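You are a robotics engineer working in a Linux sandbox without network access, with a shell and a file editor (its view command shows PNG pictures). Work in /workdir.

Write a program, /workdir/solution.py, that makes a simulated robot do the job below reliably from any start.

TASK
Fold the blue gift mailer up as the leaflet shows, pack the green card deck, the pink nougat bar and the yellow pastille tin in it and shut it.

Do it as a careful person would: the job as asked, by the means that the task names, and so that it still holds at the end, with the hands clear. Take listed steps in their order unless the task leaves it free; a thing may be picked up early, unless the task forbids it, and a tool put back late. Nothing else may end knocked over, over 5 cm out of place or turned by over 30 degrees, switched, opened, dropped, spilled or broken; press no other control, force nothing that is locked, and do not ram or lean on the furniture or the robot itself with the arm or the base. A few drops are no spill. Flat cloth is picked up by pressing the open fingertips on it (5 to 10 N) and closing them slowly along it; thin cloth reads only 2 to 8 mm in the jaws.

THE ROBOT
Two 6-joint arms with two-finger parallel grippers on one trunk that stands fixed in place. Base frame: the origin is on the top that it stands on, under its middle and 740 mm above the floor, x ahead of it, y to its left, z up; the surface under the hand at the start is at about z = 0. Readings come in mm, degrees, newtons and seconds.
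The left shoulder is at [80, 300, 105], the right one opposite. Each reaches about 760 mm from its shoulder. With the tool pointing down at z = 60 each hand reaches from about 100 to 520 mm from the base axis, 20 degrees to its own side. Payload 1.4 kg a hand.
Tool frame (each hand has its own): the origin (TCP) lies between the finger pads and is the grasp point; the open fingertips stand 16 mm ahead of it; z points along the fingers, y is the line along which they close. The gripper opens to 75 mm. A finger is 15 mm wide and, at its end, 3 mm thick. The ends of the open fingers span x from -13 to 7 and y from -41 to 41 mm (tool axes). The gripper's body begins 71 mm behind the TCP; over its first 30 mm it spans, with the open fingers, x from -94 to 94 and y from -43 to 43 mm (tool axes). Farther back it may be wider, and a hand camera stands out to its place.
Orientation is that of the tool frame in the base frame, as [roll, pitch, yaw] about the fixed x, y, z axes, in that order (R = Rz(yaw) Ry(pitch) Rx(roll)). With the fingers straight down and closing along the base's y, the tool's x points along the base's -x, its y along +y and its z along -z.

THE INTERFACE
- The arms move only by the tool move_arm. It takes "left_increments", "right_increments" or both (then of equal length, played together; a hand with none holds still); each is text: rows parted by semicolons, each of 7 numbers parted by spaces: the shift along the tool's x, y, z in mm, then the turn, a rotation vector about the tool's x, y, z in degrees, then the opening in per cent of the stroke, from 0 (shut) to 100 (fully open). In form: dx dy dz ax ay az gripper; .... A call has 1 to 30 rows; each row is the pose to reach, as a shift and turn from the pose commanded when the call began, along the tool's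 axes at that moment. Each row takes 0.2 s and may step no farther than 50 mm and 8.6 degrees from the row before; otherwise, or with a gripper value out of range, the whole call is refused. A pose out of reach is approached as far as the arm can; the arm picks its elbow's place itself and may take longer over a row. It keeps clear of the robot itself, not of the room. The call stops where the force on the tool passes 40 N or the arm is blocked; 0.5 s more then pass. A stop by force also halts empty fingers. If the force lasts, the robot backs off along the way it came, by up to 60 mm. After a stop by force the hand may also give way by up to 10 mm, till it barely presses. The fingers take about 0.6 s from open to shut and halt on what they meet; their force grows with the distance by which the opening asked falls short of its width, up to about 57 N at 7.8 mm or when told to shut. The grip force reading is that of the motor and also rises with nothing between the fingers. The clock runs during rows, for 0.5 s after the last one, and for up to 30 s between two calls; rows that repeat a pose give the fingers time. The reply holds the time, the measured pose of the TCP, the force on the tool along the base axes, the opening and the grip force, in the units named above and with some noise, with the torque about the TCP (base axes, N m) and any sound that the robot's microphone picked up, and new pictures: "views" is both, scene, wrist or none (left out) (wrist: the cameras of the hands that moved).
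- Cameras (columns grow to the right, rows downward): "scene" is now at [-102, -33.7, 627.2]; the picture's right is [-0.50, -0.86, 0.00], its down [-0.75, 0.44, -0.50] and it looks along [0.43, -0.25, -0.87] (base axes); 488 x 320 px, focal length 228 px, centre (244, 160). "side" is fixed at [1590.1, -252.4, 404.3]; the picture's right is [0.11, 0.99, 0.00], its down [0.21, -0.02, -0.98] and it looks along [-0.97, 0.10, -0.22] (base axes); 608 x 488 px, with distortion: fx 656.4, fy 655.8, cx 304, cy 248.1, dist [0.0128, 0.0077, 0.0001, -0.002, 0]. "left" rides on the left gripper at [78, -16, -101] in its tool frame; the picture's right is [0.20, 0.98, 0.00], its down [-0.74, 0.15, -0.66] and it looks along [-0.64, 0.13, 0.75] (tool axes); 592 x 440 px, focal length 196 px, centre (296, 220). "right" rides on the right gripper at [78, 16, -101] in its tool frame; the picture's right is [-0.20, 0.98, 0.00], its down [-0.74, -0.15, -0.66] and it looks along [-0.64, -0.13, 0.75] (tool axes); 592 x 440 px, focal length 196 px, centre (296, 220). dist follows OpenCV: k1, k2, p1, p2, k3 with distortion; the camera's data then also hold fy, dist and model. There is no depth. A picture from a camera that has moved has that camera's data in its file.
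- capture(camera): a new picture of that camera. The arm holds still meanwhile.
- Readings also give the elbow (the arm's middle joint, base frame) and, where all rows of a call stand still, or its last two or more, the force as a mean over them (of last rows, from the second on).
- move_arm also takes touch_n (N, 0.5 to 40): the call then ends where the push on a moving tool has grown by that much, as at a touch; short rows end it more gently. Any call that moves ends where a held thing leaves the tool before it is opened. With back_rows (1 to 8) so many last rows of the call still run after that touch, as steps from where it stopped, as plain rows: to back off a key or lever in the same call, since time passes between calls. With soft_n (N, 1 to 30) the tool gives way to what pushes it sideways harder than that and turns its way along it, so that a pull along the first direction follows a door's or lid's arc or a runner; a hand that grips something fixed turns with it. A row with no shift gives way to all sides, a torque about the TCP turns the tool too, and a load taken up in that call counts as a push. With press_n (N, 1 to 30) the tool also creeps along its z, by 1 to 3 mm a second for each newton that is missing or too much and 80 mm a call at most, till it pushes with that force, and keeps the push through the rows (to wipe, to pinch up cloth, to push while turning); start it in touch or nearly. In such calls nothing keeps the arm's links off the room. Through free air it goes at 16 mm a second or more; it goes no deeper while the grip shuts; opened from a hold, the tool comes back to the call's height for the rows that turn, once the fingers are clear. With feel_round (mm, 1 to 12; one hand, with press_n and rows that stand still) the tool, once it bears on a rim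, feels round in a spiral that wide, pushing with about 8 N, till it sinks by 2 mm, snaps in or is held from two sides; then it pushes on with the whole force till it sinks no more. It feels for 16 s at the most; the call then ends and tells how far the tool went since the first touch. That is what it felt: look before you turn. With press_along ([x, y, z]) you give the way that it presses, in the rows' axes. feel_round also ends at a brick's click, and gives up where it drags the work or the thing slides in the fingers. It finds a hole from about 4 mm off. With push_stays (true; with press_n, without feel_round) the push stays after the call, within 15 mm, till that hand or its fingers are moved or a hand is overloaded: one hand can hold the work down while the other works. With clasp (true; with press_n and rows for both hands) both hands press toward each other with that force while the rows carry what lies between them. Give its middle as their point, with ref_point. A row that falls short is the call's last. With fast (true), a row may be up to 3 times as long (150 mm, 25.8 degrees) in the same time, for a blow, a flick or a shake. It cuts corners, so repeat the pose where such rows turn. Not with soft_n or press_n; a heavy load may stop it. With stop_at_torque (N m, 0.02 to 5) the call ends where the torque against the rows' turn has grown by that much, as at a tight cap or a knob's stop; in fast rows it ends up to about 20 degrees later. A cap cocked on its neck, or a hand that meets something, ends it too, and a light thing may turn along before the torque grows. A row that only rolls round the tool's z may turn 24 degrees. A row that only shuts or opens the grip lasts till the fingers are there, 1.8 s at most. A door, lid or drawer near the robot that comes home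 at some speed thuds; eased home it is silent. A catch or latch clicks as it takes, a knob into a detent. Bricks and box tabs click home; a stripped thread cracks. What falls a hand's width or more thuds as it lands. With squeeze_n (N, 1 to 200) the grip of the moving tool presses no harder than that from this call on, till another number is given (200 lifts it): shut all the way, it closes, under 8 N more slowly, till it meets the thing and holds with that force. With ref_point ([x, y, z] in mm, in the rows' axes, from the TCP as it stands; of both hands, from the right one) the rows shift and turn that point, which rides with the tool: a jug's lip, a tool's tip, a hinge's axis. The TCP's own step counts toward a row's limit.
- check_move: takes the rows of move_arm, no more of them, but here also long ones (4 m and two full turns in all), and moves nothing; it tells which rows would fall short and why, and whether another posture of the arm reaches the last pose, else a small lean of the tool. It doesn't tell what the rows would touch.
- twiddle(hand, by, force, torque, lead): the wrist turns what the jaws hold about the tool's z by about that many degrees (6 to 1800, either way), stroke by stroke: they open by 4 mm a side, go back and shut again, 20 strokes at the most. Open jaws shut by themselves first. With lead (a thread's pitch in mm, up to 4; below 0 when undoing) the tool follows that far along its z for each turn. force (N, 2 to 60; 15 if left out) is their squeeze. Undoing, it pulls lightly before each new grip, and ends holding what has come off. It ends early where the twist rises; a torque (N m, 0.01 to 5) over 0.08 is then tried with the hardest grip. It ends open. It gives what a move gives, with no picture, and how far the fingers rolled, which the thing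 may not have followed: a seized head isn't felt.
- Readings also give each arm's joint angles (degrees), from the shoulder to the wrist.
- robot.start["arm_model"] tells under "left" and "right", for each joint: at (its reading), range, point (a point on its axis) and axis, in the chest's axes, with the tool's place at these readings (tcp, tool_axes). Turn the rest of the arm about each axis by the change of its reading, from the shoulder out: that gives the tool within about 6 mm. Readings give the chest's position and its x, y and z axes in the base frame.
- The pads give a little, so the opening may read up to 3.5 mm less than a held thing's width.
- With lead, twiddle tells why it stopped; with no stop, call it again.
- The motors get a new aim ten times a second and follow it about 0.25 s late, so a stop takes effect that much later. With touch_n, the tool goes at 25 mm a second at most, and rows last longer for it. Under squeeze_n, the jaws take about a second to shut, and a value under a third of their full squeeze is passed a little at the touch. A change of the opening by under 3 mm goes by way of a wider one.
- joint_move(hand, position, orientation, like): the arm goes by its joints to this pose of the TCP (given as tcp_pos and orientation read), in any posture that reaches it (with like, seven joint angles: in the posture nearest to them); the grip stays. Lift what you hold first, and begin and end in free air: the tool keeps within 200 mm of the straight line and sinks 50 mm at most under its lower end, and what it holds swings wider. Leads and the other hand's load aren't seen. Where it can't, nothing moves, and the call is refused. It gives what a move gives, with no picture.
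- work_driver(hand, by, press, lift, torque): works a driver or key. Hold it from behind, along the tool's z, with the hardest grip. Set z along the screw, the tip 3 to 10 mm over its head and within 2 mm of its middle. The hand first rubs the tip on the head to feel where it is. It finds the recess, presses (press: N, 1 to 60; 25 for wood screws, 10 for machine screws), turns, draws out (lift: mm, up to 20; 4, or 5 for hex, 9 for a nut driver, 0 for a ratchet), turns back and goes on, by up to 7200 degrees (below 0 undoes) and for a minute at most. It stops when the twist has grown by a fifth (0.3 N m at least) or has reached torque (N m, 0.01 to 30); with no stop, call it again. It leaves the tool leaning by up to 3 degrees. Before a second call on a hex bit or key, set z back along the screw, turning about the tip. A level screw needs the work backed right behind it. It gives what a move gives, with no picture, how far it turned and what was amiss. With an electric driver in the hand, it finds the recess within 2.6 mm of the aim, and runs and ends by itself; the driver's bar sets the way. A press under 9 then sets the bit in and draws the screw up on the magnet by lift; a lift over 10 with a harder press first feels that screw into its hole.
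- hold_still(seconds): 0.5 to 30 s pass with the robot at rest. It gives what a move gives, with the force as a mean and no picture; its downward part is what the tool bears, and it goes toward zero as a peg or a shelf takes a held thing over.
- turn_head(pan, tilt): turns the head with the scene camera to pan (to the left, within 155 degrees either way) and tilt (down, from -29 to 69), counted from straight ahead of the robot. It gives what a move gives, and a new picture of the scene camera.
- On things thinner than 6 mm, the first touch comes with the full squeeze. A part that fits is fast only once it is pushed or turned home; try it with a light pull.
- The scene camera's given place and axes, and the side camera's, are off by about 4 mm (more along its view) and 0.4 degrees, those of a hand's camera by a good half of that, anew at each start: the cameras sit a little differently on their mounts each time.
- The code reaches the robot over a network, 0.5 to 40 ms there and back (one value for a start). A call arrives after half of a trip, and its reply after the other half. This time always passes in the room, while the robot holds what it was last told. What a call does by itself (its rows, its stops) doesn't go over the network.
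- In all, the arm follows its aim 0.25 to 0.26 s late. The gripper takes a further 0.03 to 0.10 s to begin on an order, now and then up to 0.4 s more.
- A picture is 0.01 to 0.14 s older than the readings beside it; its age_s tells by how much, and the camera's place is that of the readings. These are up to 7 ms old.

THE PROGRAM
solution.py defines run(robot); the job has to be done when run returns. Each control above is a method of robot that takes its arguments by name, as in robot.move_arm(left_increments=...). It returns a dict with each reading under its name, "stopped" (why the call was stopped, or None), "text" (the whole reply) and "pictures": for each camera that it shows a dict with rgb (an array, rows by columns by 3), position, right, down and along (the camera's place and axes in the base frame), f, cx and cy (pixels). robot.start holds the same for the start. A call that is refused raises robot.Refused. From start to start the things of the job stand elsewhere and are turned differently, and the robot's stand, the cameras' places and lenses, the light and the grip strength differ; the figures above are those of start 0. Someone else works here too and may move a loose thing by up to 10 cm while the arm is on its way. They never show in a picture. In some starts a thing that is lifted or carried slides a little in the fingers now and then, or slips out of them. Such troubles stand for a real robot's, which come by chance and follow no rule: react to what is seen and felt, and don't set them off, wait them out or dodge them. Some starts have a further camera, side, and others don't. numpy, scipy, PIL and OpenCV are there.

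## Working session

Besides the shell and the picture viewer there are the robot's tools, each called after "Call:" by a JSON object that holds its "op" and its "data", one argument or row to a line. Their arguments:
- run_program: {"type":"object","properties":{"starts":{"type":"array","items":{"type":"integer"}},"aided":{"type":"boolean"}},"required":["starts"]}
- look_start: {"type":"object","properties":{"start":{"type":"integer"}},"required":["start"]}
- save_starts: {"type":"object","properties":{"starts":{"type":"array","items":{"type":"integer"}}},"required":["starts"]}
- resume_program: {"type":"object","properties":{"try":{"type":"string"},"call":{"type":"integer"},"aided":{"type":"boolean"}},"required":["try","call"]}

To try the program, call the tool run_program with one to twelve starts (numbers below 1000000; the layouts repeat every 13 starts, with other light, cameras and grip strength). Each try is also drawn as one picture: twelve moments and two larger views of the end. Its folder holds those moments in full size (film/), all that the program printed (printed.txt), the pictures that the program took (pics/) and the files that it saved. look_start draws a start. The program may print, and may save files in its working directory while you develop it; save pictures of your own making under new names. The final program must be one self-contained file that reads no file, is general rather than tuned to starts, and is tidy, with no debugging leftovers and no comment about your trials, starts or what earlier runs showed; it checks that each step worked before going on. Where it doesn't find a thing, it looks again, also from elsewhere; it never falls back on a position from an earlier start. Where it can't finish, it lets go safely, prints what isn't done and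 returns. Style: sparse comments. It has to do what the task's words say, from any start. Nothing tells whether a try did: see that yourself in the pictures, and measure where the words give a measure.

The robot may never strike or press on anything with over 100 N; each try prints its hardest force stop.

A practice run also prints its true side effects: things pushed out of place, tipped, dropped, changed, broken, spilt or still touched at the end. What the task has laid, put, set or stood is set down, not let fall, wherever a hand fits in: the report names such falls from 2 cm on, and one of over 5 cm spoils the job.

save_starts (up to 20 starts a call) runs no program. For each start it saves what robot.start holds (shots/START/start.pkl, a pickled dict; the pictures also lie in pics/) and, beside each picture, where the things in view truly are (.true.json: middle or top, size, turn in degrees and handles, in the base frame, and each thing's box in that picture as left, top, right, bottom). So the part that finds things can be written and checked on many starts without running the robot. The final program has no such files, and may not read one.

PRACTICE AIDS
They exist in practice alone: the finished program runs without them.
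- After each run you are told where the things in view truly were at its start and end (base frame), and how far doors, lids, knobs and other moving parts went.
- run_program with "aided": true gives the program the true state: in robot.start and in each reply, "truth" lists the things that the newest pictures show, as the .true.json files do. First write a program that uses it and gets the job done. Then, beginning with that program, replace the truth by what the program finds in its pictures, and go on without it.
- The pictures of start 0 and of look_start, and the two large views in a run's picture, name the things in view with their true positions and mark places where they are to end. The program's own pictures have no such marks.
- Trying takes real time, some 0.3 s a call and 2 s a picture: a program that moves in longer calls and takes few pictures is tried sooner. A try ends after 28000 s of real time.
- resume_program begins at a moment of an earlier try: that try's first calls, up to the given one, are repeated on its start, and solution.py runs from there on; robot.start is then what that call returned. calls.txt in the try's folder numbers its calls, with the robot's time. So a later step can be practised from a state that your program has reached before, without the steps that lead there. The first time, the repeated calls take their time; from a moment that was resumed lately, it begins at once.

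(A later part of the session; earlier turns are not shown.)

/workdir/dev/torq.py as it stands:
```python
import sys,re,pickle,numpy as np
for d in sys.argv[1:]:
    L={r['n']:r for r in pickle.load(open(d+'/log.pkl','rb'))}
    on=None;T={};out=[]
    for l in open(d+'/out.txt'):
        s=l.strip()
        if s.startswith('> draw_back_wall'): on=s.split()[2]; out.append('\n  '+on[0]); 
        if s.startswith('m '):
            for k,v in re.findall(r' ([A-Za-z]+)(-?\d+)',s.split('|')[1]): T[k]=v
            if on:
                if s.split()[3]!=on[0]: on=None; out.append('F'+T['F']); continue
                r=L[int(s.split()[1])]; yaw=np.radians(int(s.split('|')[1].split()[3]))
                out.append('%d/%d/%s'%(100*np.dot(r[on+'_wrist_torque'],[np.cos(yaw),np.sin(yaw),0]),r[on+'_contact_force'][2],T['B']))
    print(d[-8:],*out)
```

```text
truly, at the end (base frame, mm): blue gift mailer middle [254.0, 2.0, 2.0], turned -88.0 degrees; green card deck middle [253.0, 1.0, 11.0], turned 92.0 degrees; blue gift mailer inside top [258.0, 2.0, 3.0], turned -88.0 degrees; pink nougat bar middle [252.0, 3.0, 27.0], turned -89.0 degrees; yellow pastille tin middle [256.0, 2.0, 43.0], turned -89.0 degrees; blue gift mailer right wall top middle [256.0, -88.0, 75.0], turned to 89.3 degrees (shut 90.0, open 0.0); blue gift mailer left wall top middle [251.0, 92.0, 75.0], turned to 88.7 degrees (shut 90.0, open 0.0); blue gift mailer right outer wall middle [256.0, -92.0, 38.0], turned to 89.6 degrees (shut 90.0, open 0.0); blue gift mailer right front ear middle [222.0, -89.0, 39.0], turned to 89.7 degrees (shut 90.0, open 0.0); blue gift mailer right inner wall middle [256.0, -84.0, 39.0], turned to 90.2 degrees (shut 90.0, open 0.0); blue gift mailer right lid wing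 middle [257.0, -80.0, 47.0], turned to 89.2 degrees (shut 90.0, open 0.0); blue gift mailer right back ear middle [285.0, -87.0, 36.0], turned to 89.5 degrees (shut 90.0, open 0.0); blue gift mailer left outer wall middle [251.0, 95.0, 38.0], turned to 89.6 degrees (shut 90.0, open 0.0); blue gift mailer left front ear middle [217.0, 91.0, 39.0], turned to 89.4 degrees (shut 90.0, open 0.0); blue gift mailer left back ear middle [280.0, 93.0, 36.0], turned to 89.5 degrees (shut 90.0, open 0.0); blue gift mailer left inner wall middle [251.0, 88.0, 39.0], turned to 90.7 degrees (shut 90.0, open 0.0)
truly, parts that move: blue gift mailer back wall turns from 90 (shut) to 0 (open) degrees: -0 at the start, -0 to 132.9 on the way, 91 at the end; blue gift mailer left outer wall turns from 90 (shut) to 0 (open) degrees: -0 at the start, -0 to 90.3 on the way, 89.6 at the end; blue gift mailer front wall turns from 90 (shut) to 0 (open) degrees: -0 at the start, -0 to 135.8 on the way, 83.6 at the end; blue gift mailer left back ear turns from 90 (shut) to 0 (open) degrees: 0 at the start, 0 to 151.5 on the way, 89.5 at the end; blue gift mailer left front ear turns from 90 (shut) to 0 (open) degrees: -0 at the start, -2.4 to 164.2 on the way, 89.4 at the end; blue gift mailer left wall top turns from 90 (shut) to 0 (open) degrees: 0 at the start, 0 to 99.1 on the way, 88.7 at the end; blue gift mailer right outer wall turns from 90 (shut) to 0 (open) degrees: -0 at the start, -0 to 90.4 on the way, 89.6 at the end; blue gift mailer right back ear turns from 90 (shut) to 0 (open) degrees: 0 at the start, 0 to 155.6 on the way, 89.5 at the end

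start 126: the program ran to its end; ended at 964 s after 443 calls; force stops 0; side effects: none; picture: runs/087_start126/film.png
truly, at the start (base frame, mm): blue gift mailer middle [160.0, 92.0, 2.0], turned -107.0 degrees; green card deck middle [360.0, 268.0, 8.0], turned 113.0 degrees; blue gift mailer inside top [164.0, 90.0, 3.0], turned -107.0 degrees; pink nougat bar middle [252.0, -257.0, 8.0], turned -119.0 degrees; yellow pastille tin middle [203.0, -416.0, 8.0], turned -38.0 degrees; mailer leaflet middle [442.0, -349.0, 133.0], turned -90.0 degrees; blue gift mailer left lid wing middle [362.0, 145.0, 2.0], turned to 0.0 degrees (shut 90.0, open 0.0); blue gift mailer left back ear middle [278.0, 175.0, 2.0], turned to 0.0 degrees (shut 90.0, open 0.0); blue gift mailer left inner wall middle [220.0, 292.0, 2.0], turned to 0.0 degrees (shut 90.0, open 0.0); blue gift mailer left wall top middle [209.0, 254.0, 2.0], turned to 0.0 degrees (shut 90.0, open 0.0); blue gift mailer left outer wall middle [197.0, 216.0, 2.0], turned to -0.0 degrees (shut 90.0, open 0.0); blue gift mailer right lid wing middle [300.0, -64.0, 2.0], turned to 0.0 degrees (shut 90.0, open 0.0); blue gift mailer lid middle [332.0, 40.0, 2.0], turned to -0.0 degrees (shut 90.0, open 0.0); blue gift mailer right back ear middle [212.0, -43.0, 2.0], turned to 0.0 degrees (shut 90.0, open 0.0); blue gift mailer back wall middle [247.0, 65.0, 2.0], turned to -0.0 degrees (shut 90.0, open 0.0); blue gift mailer right inner wall middle [100.0, -109.0, 2.0], turned to 0.0 degrees (shut 90.0, open 0.0)
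truly, at the end (base frame, mm): blue gift mailer middle [242.0, -8.0, 2.0], turned -89.0 degrees; green card deck middle [245.0, -8.0, 11.0], turned 91.0 degrees; pink nougat bar middle [242.0, -9.0, 27.0], turned -90.0 degrees; yellow pastille tin middle [247.0, -27.0, 43.0], turned 92.0 degrees; mailer leaflet middle [442.0, -349.0, 133.0], turned -90.0 degrees; oak napkin tray middle [210.0, 635.0, 18.0], turned -90.0 degrees; blue gift mailer right wall top middle [243.0, -98.0, 75.0], turned to 89.6 degrees (shut 90.0, open 0.0); blue gift mailer right outer wall middle [243.0, -101.0, 38.0], turned to 89.6 degrees (shut 90.0, open 0.0); blue gift mailer right front ear middle [210.0, -98.0, 39.0], turned to 89.5 degrees (shut 90.0, open 0.0); blue gift mailer right back ear middle [272.0, -98.0, 36.0], turned to 89.5 degrees (shut 90.0, open 0.0); blue gift mailer right inner wall middle [243.0, -94.0, 39.0], turned to 89.8 degrees (shut 90.0, open 0.0); blue gift mailer left wall top middle [241.0, 82.0, 75.0], turned to 88.6 degrees (shut 90.0, open 0.0); blue gift mailer left outer wall middle [241.0, 86.0, 38.0], turned to 89.6 degrees (shut 90.0, open 0.0); blue gift mailer left front ear middle [208.0, 82.0, 39.0], turned to 89.5 degrees (shut 90.0, open 0.0); blue gift mailer left back ear middle [271.0, 83.0, 36.0], turned to 89.5 degrees (shut 90.0, open 0.0); blue gift mailer left inner wall middle [241.0, 79.0, 39.0], turned to 90.8 degrees (shut 90.0, open 0.0)
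truly, parts that move: blue gift mailer left lid wing turns from 90 (shut) to 0 (open) degrees: 0 at the start, -0.5 to 118.5 on the way, 89.2 at the end; blue gift mailer left back ear turns from 90 (shut) to 0 (open) degrees: 0 at the start, 0 to 151.5 on the way, 89.5 at the end; blue gift mailer left inner wall turns from 90 (shut) to 0 (open) degrees: 0 at the start, 0 to 110.4 on the way, 90.8 at the end; blue gift mailer left wall top turns from 90 (shut) to 0 (open) degrees: 0 at the start, -0.2 to 95.9 on the way, 88.6 at the end; blue gift mailer left outer wall turns from 90 (shut) to 0 (open) degrees: -0 at the start, -0 to 90.3 on the way, 89.6 at the end; blue gift mailer right lid wing turns from 90 (shut) to 0 (open) degrees: 0 at the start, 0 to 97.1 on the way, 89.2 at the end; blue gift mailer lid turns from 90 (shut) to 0 (open) degrees: -0 at the start, -1 to 88.9 on the way, 88.9 at the end; blue gift mailer right back ear turns from 90 (shut) to 0 (open) degrees: 0 at the start, 0 to 156.7 on the way, 89.5 at the end

start 127: the program ran to its end; ended at 1113 s after 521 calls; force stops 0; side effects: none; picture: runs/087_start127/film.png
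truly, at the start (base frame, mm): blue gift mailer middle [131.0, 122.0, 2.0], turned -79.0 degrees; green card deck middle [292.0, 404.0, 8.0], turned -122.0 degrees; blue gift mailer inside top [135.0, 123.0, 3.0], turned -79.0 degrees; pink nougat bar middle [246.0, -290.0, 8.0], turned 50.0 degrees; yellow pastille tin middle [66.0, -162.0, 8.0], turned -97.0 degrees; mailer leaflet middle [432.0, -257.0, 133.0], turned -88.0 degrees; blue gift mailer left lid wing middle [286.0, 263.0, 2.0], turned to 0.0 degrees (shut 90.0, open 0.0); blue gift mailer tuck flap middle [390.0, 172.0, 2.0], turned to -0.0 degrees (shut 90.0, open 0.0); blue gift mailer lid middle [307.0, 156.0, 2.0], turned to -0.0 degrees (shut 90.0, open 0.0); blue gift mailer left back ear middle [197.0, 251.0, 2.0], turned to 0.0 degrees (shut 90.0, open 0.0); blue gift mailer back wall middle [220.0, 139.0, 2.0], turned to -0.0 degrees (shut 90.0, open 0.0); blue gift mailer right inner wall middle [170.0, -83.0, 2.0], turned to 0.0 degrees (shut 90.0, open 0.0); blue gift mailer right lid wing middle [327.0, 48.0, 2.0], turned to 0.0 degrees (shut 90.0, open 0.0); blue gift mailer right wall top middle [163.0, -45.0, 2.0], turned to 0.0 degrees (shut 90.0, open 0.0); blue gift mailer left outer wall middle [106.0, 250.0, 2.0], turned to -0.0 degrees (shut 90.0, open 0.0); blue gift mailer left wall top middle [99.0, 289.0, 2.0], turned to 0.0 degrees (shut 90.0, open 0.0)
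truly, at the end (base frame, mm): blue gift mailer middle [244.0, -14.0, 2.0], turned -100.0 degrees; green card deck middle [248.0, -12.0, 11.0], turned 81.0 degrees; pink nougat bar middle [247.0, -14.0, 27.0], turned 80.0 degrees; yellow pastille tin middle [248.0, -16.0, 43.0], turned 80.0 degrees; mailer leaflet middle [432.0, -257.0, 133.0], turned -88.0 degrees; blue gift mailer right wall top middle [228.0, -103.0, 75.0], turned to 88.1 degrees (shut 90.0, open 0.0); blue gift mailer right outer wall middle [228.0, -106.0, 38.0], turned to 89.6 degrees (shut 90.0, open 0.0); blue gift mailer right inner wall middle [229.0, -99.0, 39.0], turned to 91.3 degrees (shut 90.0, open 0.0); blue gift mailer right lid wing middle [232.0, -95.0, 45.0], turned to 89.2 degrees (shut 90.0, open 0.0); blue gift mailer right front ear middle [196.0, -97.0, 38.0], turned to 89.5 degrees (shut 90.0, open 0.0); blue gift mailer left wall top middle [259.0, 75.0, 75.0], turned to 86.5 degrees (shut 90.0, open 0.0); blue gift mailer left front ear middle [227.0, 81.0, 38.0], turned to 89.5 degrees (shut 90.0, open 0.0); blue gift mailer left outer wall middle [260.0, 78.0, 38.0], turned to 89.6 degrees (shut 90.0, open 0.0); blue gift mailer left inner wall middle [259.0, 71.0, 39.0], turned to 92.9 degrees (shut 90.0, open 0.0); blue gift mailer left lid wing middle [260.0, 67.0, 45.0], turned to 89.2 degrees (shut 90.0, open 0.0); blue gift mailer left back ear middle [288.0, 70.0, 36.0], turned to 89.5 degrees (shut 90.0, open 0.0)
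truly, parts that move: blue gift mailer left lid wing turns from 90 (shut) to 0 (open) degrees: 0 at the start, -0.9 to 121.4 on the way, 89.2 at the end; blue gift mailer tuck flap turns from 90 (shut) to 0 (open) degrees: -0 at the start, -0 to 104.3 on the way, 88.1 at the end; blue gift mailer lid turns from 90 (shut) to 0 (open) degrees: -0 at the start, -1.4 to 91.5 on the way, 91.5 at the end; blue gift mailer left back ear turns from 90 (shut) to 0 (open) degrees: 0 at the start, 0 to 153.7 on the way, 89.5 at the end; blue gift mailer back wall turns from 90 (shut) to 0 (open) degrees: -0 at the start, -0 to 132.4 on the way, 91 at the end; blue gift mailer right inner wall turns from 90 (shut) to 0 (open) degrees: 0 at the start, 0 to 110.2 on the way, 91.3 at the end; blue gift mailer right lid wing turns from 90 (shut) to 0 (open) degrees: 0 at the start, -1.1 to 92.4 on the way, 89.2 at the end; blue gift mailer right wall top turns from 90 (shut) to 0 (open) degrees: 0 at the start, -0.4 to 99.2 on the way, 88.1 at the end

start 128: the program ran to its end; ended at 1147 s after 528 calls; force stops 0; side effects: none; picture: runs/087_start128/film.png
truly, at the start (base frame, mm): blue gift mailer middle [185.0, 198.0, 2.0], turned -91.0 degrees; green card deck middle [435.0, 529.0, 8.0], turned 139.0 degrees; blue gift mailer inside top [189.0, 198.0, 3.0], turned -91.0 degrees; pink nougat bar middle [271.0, -62.0, 8.0], turned -112.0 degrees; yellow pastille tin middle [122.0, -116.0, 8.0], turned 124.0 degrees; blue gift mailer left lid wing middle [367.0, 303.0, 2.0], turned to 0.0 degrees (shut 90.0, open 0.0); blue gift mailer lid middle [365.0, 194.0, 2.0], turned to -0.0 degrees (shut 90.0, open 0.0); mailer leaflet middle [428.0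, -171.0, 133.0], turned -91.0 degrees; blue gift mailer tuck flap middle [450.0, 192.0, 2.0], turned to -0.0 degrees (shut 90.0, open 0.0); blue gift mailer left back ear middle [277.0, 310.0, 2.0], turned to 0.0 degrees (shut 90.0, open 0.0); blue gift mailer back wall middle [276.0, 196.0, 2.0], turned to -0.0 degrees (shut 90.0, open 0.0); blue gift mailer left outer wall middle [188.0, 328.0, 2.0], turned to -0.0 degrees (shut 90.0, open 0.0); blue gift mailer right lid wing middle [362.0, 85.0, 2.0], turned to 0.0 degrees (shut 90.0, open 0.0); blue gift mailer left wall top middle [189.0, 368.0, 2.0], turned to 0.0 degrees (shut 90.0, open 0.0); blue gift mailer left inner wall middle [190.0, 407.0, 2.0], turned to 0.0 degrees (shut 90.0, open 0.0); blue gift mailer right back ear middle [272.0, 82.0, 2.0], turned to 0.0 degrees (shut 90.0, open 0.0)
truly, at the end (base frame, mm): blue gift mailer middle [232.0, 9.0, 2.0], turned -87.0 degrees; green card deck middle [232.0, 10.0, 11.0], turned -87.0 degrees; blue gift mailer inside top [236.0, 10.0, 3.0], turned -87.0 degrees; pink nougat bar middle [234.0, 9.0, 27.0], turned -87.0 degrees; yellow pastille tin middle [232.0, 11.0, 43.0], turned 93.0 degrees; mailer leaflet middle [428.0, -172.0, 133.0], turned -92.0 degrees; blue gift mailer left wall top middle [227.0, 99.0, 74.0], turned to 91.5 degrees (shut 90.0, open 0.0); blue gift mailer left outer wall middle [227.0, 103.0, 38.0], turned to 89.6 degrees (shut 90.0, open 0.0); blue gift mailer left back ear middle [256.0, 101.0, 36.0], turned to 89.5 degrees (shut 90.0, open 0.0); blue gift mailer right wall top middle [237.0, -81.0, 75.0], turned to 88.8 degrees (shut 90.0, open 0.0); blue gift mailer left inner wall middle [227.0, 96.0, 38.0], turned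 to 87.9 degrees (shut 90.0, open 0.0); blue gift mailer left lid wing middle [229.0, 92.0, 47.0], turned to 89.2 degrees (shut 90.0, open 0.0); blue gift mailer left front ear middle [193.0, 97.0, 39.0], turned to 89.5 degrees (shut 90.0, open 0.0); blue gift mailer right outer wall middle [237.0, -84.0, 38.0], turned to 89.6 degrees (shut 90.0, open 0.0); blue gift mailer right front ear middle [204.0, -83.0, 39.0], turned to 89.5 degrees (shut 90.0, open 0.0); blue gift mailer right back ear middle [267.0, -79.0, 36.0], turned to 89.5 degrees (shut 90.0, open 0.0)
truly, parts that move: blue gift mailer left lid wing turns from 90 (shut) to 0 (open) degrees: 0 at the start, -0.7 to 93.6 on the way, 89.2 at the end; blue gift mailer lid turns from 90 (shut) to 0 (open) degrees: -0 at the start, -2.5 to 89.5 on the way, 89.5 at the end; blue gift mailer tuck flap turns from 90 (shut) to 0 (open) degrees: -0 at the start, -0.2 to 103.5 on the way, 89.8 at the end; blue gift mailer left back ear turns from 90 (shut) to 0 (open) degrees: 0 at the start, -0.7 to 151.5 on the way, 89.5 at the end; blue gift mailer back wall turns from 90 (shut) to 0 (open) degrees: -0 at the start, -0 to 134.7 on the way, 91 at the end; blue gift mailer left outer wall turns from 90 (shut) to 0 (open) degrees: -0 at the start, -0 to 90.3 on the way, 89.6 at the end; blue gift mailer right lid wing turns from 90 (shut) to 0 (open) degrees: 0 at the start, 0 to 123.1 on the way, 89.2 at the end; blue gift mailer left wall top turns from 90 (shut) to 0 (open) degrees: 0 at the start, -0.2 to 93 on the way, 91.5 at the end

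start 131: the program ran to its end; ended at 1082 s after 498 calls; force stops 0; side effects: none; picture: runs/087_start131/film.png
truly, at the start (base frame, mm): blue gift mailer middle [204.0, 161.0, 2.0], turned -116.0 degrees; green card deck middle [165.0, 418.0, 8.0], turned -43.0 degrees; blue gift mailer inside top [207.0, 160.0, 3.0], turned -116.0 degrees; pink nougat bar middle [259.0, -103.0, 8.0], turned 157.0 degrees; yellow pastille tin middle [199.0, -248.0, 8.0], turned -22.0 degrees; mailer leaflet middle [438.0, -273.0, 133.0], turned -89.0 degrees; blue gift mailer left back ear middle [334.0, 224.0, 2.0], turned to 0.0 degrees (shut 90.0, open 0.0); blue gift mailer left inner wall middle [296.0, 349.0, 2.0], turned to 0.0 degrees (shut 90.0, open 0.0); blue gift mailer left lid wing middle [412.0, 180.0, 2.0], turned to 0.0 degrees (shut 90.0, open 0.0); blue gift mailer left wall top middle [279.0, 314.0, 2.0], turned to 0.0 degrees (shut 90.0, open 0.0); blue gift mailer left outer wall middle [261.0, 278.0, 2.0], turned to -0.0 degrees (shut 90.0, open 0.0); blue gift mailer back wall middle [285.0, 121.0, 2.0], turned to -0.0 degrees (shut 90.0, open 0.0); blue gift mailer lid middle [365.0, 82.0, 2.0], turned to -0.0 degrees (shut 90.0, open 0.0); blue gift mailer left front ear middle [174.0, 303.0, 2.0], turned to -0.0 degrees (shut 90.0, open 0.0); blue gift mailer tuck flap middle [441.0, 44.0, 2.0], turned to -0.0 degrees (shut 90.0, open 0.0); blue gift mailer right lid wing middle [316.0, -16.0, 2.0], turned to 0.0 degrees (shut 90.0, open 0.0)
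truly, at the end (base frame, mm): blue gift mailer middle [229.0, -12.0, 2.0], turned -85.0 degrees; green card deck middle [231.0, -13.0, 11.0], turned 96.0 degrees; pink nougat bar middle [232.0, -13.0, 27.0], turned 95.0 degrees; yellow pastille tin middle [234.0, -13.0, 43.0], turned 95.0 degrees; mailer leaflet middle [438.0, -276.0, 133.0], turned -89.0 degrees; blue gift mailer right wall top middle [237.0, -102.0, 75.0], turned to 82.8 degrees (shut 90.0, open 0.0); blue gift mailer right outer wall middle [237.0, -105.0, 38.0], turned to 89.7 degrees (shut 90.0, open 0.0); blue gift mailer right inner wall middle [237.0, -98.0, 39.0], turned to 96.6 degrees (shut 90.0, open 0.0); blue gift mailer right lid wing middle [239.0, -94.0, 46.0], turned to 89.2 degrees (shut 90.0, open 0.0); blue gift mailer left wall top middle [221.0, 78.0, 75.0], turned to 83.0 degrees (shut 90.0, open 0.0); blue gift mailer left outer wall middle [221.0, 81.0, 38.0], turned to 89.7 degrees (shut 90.0, open 0.0); blue gift mailer left back ear middle [251.0, 81.0, 36.0], turned to 89.5 degrees (shut 90.0, open 0.0); blue gift mailer left inner wall middle [222.0, 74.0, 39.0], turned to 96.4 degrees (shut 90.0, open 0.0); blue gift mailer left lid wing middle [225.0, 70.0, 46.0], turned to 89.2 degrees (shut 90.0, open 0.0); blue gift mailer left front ear middle [190.0, 75.0, 38.0], turned to 89.5 degrees (shut 90.0, open 0.0); oak napkin tray middle [210.0, 735.0, 18.0], turned -90.0 degrees
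truly, parts that move: blue gift mailer left back ear turns from 90 (shut) to 0 (open) degrees: 0 at the start, 0 to 153.9 on the way, 89.5 at the end; blue gift mailer left inner wall turns from 90 (shut) to 0 (open) degrees: 0 at the start, 0 to 110 on the way, 96.4 at the end; blue gift mailer left lid wing turns from 90 (shut) to 0 (open) degrees: 0 at the start, 0 to 105 on the way, 89.2 at the end; blue gift mailer left wall top turns from 90 (shut) to 0 (open) degrees: 0 at the start, 0 to 88.1 on the way, 83 at the end; blue gift mailer left outer wall turns from 90 (shut) to 0 (open) degrees: -0 at the start, -0 to 91 on the way, 89.7 at the end; blue gift mailer back wall turns from 90 (shut) to 0 (open) degrees: -0 at the start, -0 to 134.2 on the way, 90.3 at the end; blue gift mailer lid turns from 90 (shut) to 0 (open) degrees: -0 at the start, -0.7 to 91.4 on the way, 91.4 at the end; blue gift mailer left front ear turns from 90 (shut) to 0 (open) degrees: -0 at the start, -0.1 to 167.6 on the way, 89.5 at the end

start 134: the program ran to its end; ended at 1244 s after 538 calls; force stops 0; side effects: none; picture: runs/087_start134/film.png
truly, at the start (base frame, mm): blue gift mailer middle [137.0, 129.0, 2.0], turned -70.0 degrees; green card deck middle [243.0, 428.0, 8.0], turned -38.0 degrees; blue gift mailer inside top [141.0, 131.0, 3.0], turned -70.0 degrees; pink nougat bar middle [67.0, -133.0, 8.0], turned -150.0 degrees; yellow pastille tin middle [231.0, -175.0, 8.0], turned -99.0 degrees; blue gift mailer tuck flap middle [386.0, 219.0, 2.0], turned to -0.0 degrees (shut 90.0, open 0.0); blue gift mailer left lid wing middle [268.0, 293.0, 2.0], turned to 0.0 degrees (shut 90.0, open 0.0); blue gift mailer lid middle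 [306.0, 190.0, 2.0], turned to -0.0 degrees (shut 90.0, open 0.0); mailer leaflet middle [390.0, -204.0, 133.0], turned -89.0 degrees; blue gift mailer right lid wing middle [342.0, 88.0, 2.0], turned to 0.0 degrees (shut 90.0, open 0.0); blue gift mailer left back ear middle [182.0, 267.0, 2.0], turned to 0.0 degrees (shut 90.0, open 0.0); blue gift mailer back wall middle [222.0, 160.0, 2.0], turned to -0.0 degrees (shut 90.0, open 0.0); blue gift mailer right back ear middle [259.0, 52.0, 2.0], turned to 0.0 degrees (shut 90.0, open 0.0); blue gift mailer left outer wall middle [93.0, 252.0, 2.0], turned to -0.0 degrees (shut 90.0, open 0.0); blue gift mailer right inner wall middle [208.0, -67.0, 2.0], turned to 0.0 degrees (shut 90.0, open 0.0); blue gift mailer left inner wall middle [66.0, 326.0, 2.0], turned to 0.0 degrees (shut 90.0, open 0.0)
truly, at the end (base frame, mm): blue gift mailer middle [196.0, 4.0, 2.0], turned -83.0 degrees; green card deck middle [198.0, 0.0, 11.0], turned 97.0 degrees; pink nougat bar middle [201.0, 4.0, 27.0], turned -82.0 degrees; yellow pastille tin middle [207.0, 3.0, 43.0], turned 98.0 degrees; mailer leaflet middle [390.0, -204.0, 133.0], turned -89.0 degrees; blue gift mailer left wall top middle [186.0, 94.0, 75.0], turned to 86.8 degrees (shut 90.0, open 0.0); blue gift mailer right wall top middle [207.0, -85.0, 75.0], turned to 88.9 degrees (shut 90.0, open 0.0); blue gift mailer left back ear middle [215.0, 97.0, 36.0], turned to 89.5 degrees (shut 90.0, open 0.0); blue gift mailer left outer wall middle [185.0, 97.0, 38.0], turned to 89.6 degrees (shut 90.0, open 0.0); blue gift mailer right outer wall middle [207.0, -89.0, 38.0], turned to 89.6 degrees (shut 90.0, open 0.0); blue gift mailer left inner wall middle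 [186.0, 90.0, 39.0], turned to 92.6 degrees (shut 90.0, open 0.0); blue gift mailer left lid wing middle [189.0, 86.0, 45.0], turned to 89.2 degrees (shut 90.0, open 0.0); blue gift mailer right front ear middle [174.0, -89.0, 38.0], turned to 89.5 degrees (shut 90.0, open 0.0); blue gift mailer right inner wall middle [206.0, -81.0, 39.0], turned to 90.5 degrees (shut 90.0, open 0.0); blue gift mailer right lid wing middle [208.0, -77.0, 45.0], turned to 89.2 degrees (shut 90.0, open 0.0); blue gift mailer left front ear middle [153.0, 90.0, 38.0], turned to 89.5 degrees (shut 90.0, open 0.0)
truly, parts that move: blue gift mailer tuck flap turns from 90 (shut) to 0 (open) degrees: -0 at the start, -0 to 104.2 on the way, 88.1 at the end; blue gift mailer left lid wing turns from 90 (shut) to 0 (open) degrees: 0 at the start, -0.9 to 125.8 on the way, 89.2 at the end; blue gift mailer lid turns from 90 (shut) to 0 (open) degrees: -0 at the start, -0.5 to 91.5 on the way, 91.5 at the end; blue gift mailer right lid wing turns from 90 (shut) to 0 (open) degrees: 0 at the start, -0.1 to 93.5 on the way, 89.2 at the end; blue gift mailer left back ear turns from 90 (shut) to 0 (open) degrees: 0 at the start, -0.6 to 155.4 on the way, 89.5 at the end; blue gift mailer back wall turns from 90 (shut) to 0 (open) degrees: -0 at the start, -0 to 134.7 on the way, 91 at the end; blue gift mailer right back ear turns from 90 (shut) to 0 (open) degrees: 0 at the start, -0.6 to 157.2 on the way, 89.4 at the end; blue gift mailer left outer wall turns from 90 (shut) to 0 (open) degrees: -0 at the start, -0.1 to 90.4 on the way, 89.6 at the end

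start 140: the program ran to its end; ended at 1093 s after 506 calls; force stops 0; side effects: none; picture: runs/087_start140/film.png
truly, at the start (base frame, mm): blue gift mailer middle [131.0, 122.0, 2.0], turned -79.0 degrees; green card deck middle [292.0, 404.0, 8.0], turned -122.0 degrees; blue gift mailer inside top [135.0, 123.0, 3.0], turned -79.0 degrees; pink nougat bar middle [246.0, -290.0, 8.0], turned 50.0 degrees; yellow pastille tin middle [66.0, -162.0, 8.0], turned -97.0 degrees; mailer leaflet middle [432.0, -257.0, 133.0], turned -88.0 degrees; blue gift mailer left lid wing middle [286.0, 263.0, 2.0], turned to 0.0 degrees (shut 90.0, open 0.0); blue gift mailer tuck flap middle [390.0, 172.0, 2.0], turned to -0.0 degrees (shut 90.0, open 0.0); blue gift mailer lid middle [307.0, 156.0, 2.0], turned to -0.0 degrees (shut 90.0, open 0.0); blue gift mailer left back ear middle [197.0, 251.0, 2.0], turned to 0.0 degrees (shut 90.0, open 0.0); blue gift mailer back wall middle [220.0, 139.0, 2.0], turned to -0.0 degrees (shut 90.0, open 0.0); blue gift mailer right inner wall middle [170.0, -83.0, 2.0], turned to 0.0 degrees (shut 90.0, open 0.0); blue gift mailer right lid wing middle [327.0, 48.0, 2.0], turned to 0.0 degrees (shut 90.0, open 0.0); blue gift mailer right wall top middle [163.0, -45.0, 2.0], turned to 0.0 degrees (shut 90.0, open 0.0); blue gift mailer left outer wall middle [106.0, 250.0, 2.0], turned to -0.0 degrees (shut 90.0, open 0.0); blue gift mailer left wall top middle [99.0, 289.0, 2.0], turned to 0.0 degrees (shut 90.0, open 0.0)
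truly, at the end (base frame, mm): blue gift mailer middle [249.0, -10.0, 2.0], turned -94.0 degrees; green card deck middle [250.0, -9.0, 11.0], turned 86.0 degrees; pink nougat bar middle [250.0, -10.0, 27.0], turned 85.0 degrees; yellow pastille tin middle [251.0, -11.0, 43.0], turned 85.0 degrees; mailer leaflet middle [432.0, -257.0, 133.0], turned -88.0 degrees; blue gift mailer right wall top middle [243.0, -100.0, 75.0], turned to 82.8 degrees (shut 90.0, open 0.0); blue gift mailer right outer wall middle [243.0, -104.0, 38.0], turned to 89.7 degrees (shut 90.0, open 0.0); blue gift mailer right inner wall middle [243.0, -97.0, 39.0], turned to 96.6 degrees (shut 90.0, open 0.0); blue gift mailer right front ear middle [209.0, -98.0, 39.0], turned to 89.5 degrees (shut 90.0, open 0.0); blue gift mailer left wall top middle [254.0, 80.0, 75.0], turned to 89.7 degrees (shut 90.0, open 0.0); blue gift mailer right lid wing middle [245.0, -93.0, 45.0], turned to 89.2 degrees (shut 90.0, open 0.0); blue gift mailer left outer wall middle [254.0, 83.0, 38.0], turned to 89.6 degrees (shut 90.0, open 0.0); blue gift mailer left front ear middle [220.0, 82.0, 39.0], turned to 89.4 degrees (shut 90.0, open 0.0); blue gift mailer left inner wall middle [254.0, 76.0, 39.0], turned to 89.7 degrees (shut 90.0, open 0.0); blue gift mailer left back ear middle [283.0, 78.0, 36.0], turned to 89.5 degrees (shut 90.0, open 0.0); blue gift mailer left lid wing middle [256.0, 72.0, 45.0], turned to 89.2 degrees (shut 90.0, open 0.0)
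truly, parts that move: blue gift mailer left lid wing turns from 90 (shut) to 0 (open) degrees: 0 at the start, -1.6 to 124.4 on the way, 89.2 at the end; blue gift mailer tuck flap turns from 90 (shut) to 0 (open) degrees: -0 at the start, -0 to 102.5 on the way, 88.3 at the end; blue gift mailer lid turns from 90 (shut) to 0 (open) degrees: -0 at the start, -1.9 to 91.2 on the way, 91.2 at the end; blue gift mailer left back ear turns from 90 (shut) to 0 (open) degrees: 0 at the start, 0 to 153.7 on the way, 89.5 at the end; blue gift mailer back wall turns from 90 (shut) to 0 (open) degrees: -0 at the start, -0 to 132.7 on the way, 91 at the end; blue gift mailer right inner wall turns from 90 (shut) to 0 (open) degrees: 0 at the start, 0 to 110.3 on the way, 96.6 at the end; blue gift mailer right lid wing turns from 90 (shut) to 0 (open) degrees: 0 at the start, -0.1 to 92.6 on the way, 89.2 at the end; blue gift mailer right wall top turns from 90 (shut) to 0 (open) degrees: 0 at the start, -0.4 to 87.7 on the way, 82.8 at the end
```

```bash
cd /workdir; N=14 ./sum runs/087_start117; python dev/torq.py runs/087_start117 | head -80
```

```text
runs/087_start117: 5 call 202 t452 cpu11 FAILED Trouble('the front and back walls do not stand upright')
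   RETRY [fold_side:2196, leave_side:2163] the tabs of the right wall did not click
   RETRY [fold_side:2196, leave_side:2163] the tabs of the right wall did not click
   RETRY [fold_side:2196, leave_side:2163] the tabs of the right wall did not click
   RETRY [fold_side:2183, set_up_side:2046, brace_walls:1980] the front and back walls do not stand upright
start117 
  l -1/1/59 18/3/91 26/7/91 28/6/91 22/6/91 24/6/91 24/6/91 22/6/91 29/8/91 36/9/91 4/7/91 F89 
  l 0/1/67 15/5/89 32/6/91 30/6/91 36/9/91 22/6/91 36/10/91 28/8/91 19/6/91 20/6/91 25/8/91 18/7/91 -21/9/91 F88 
  l -7/0/68 18/6/89 28/8/92 28/8/92 34/8/92 31/9/92 31/8/92 35/9/92 26/7/92 30/5/92 29/6/92 28/11/92 2/11/92 F89 
  l 2/1/66 16/3/89 29/8/92 28/9/92 32/9/92 19/7/92 31/9/92 21/6/92 31/8/92 -2/7/92 F74
```

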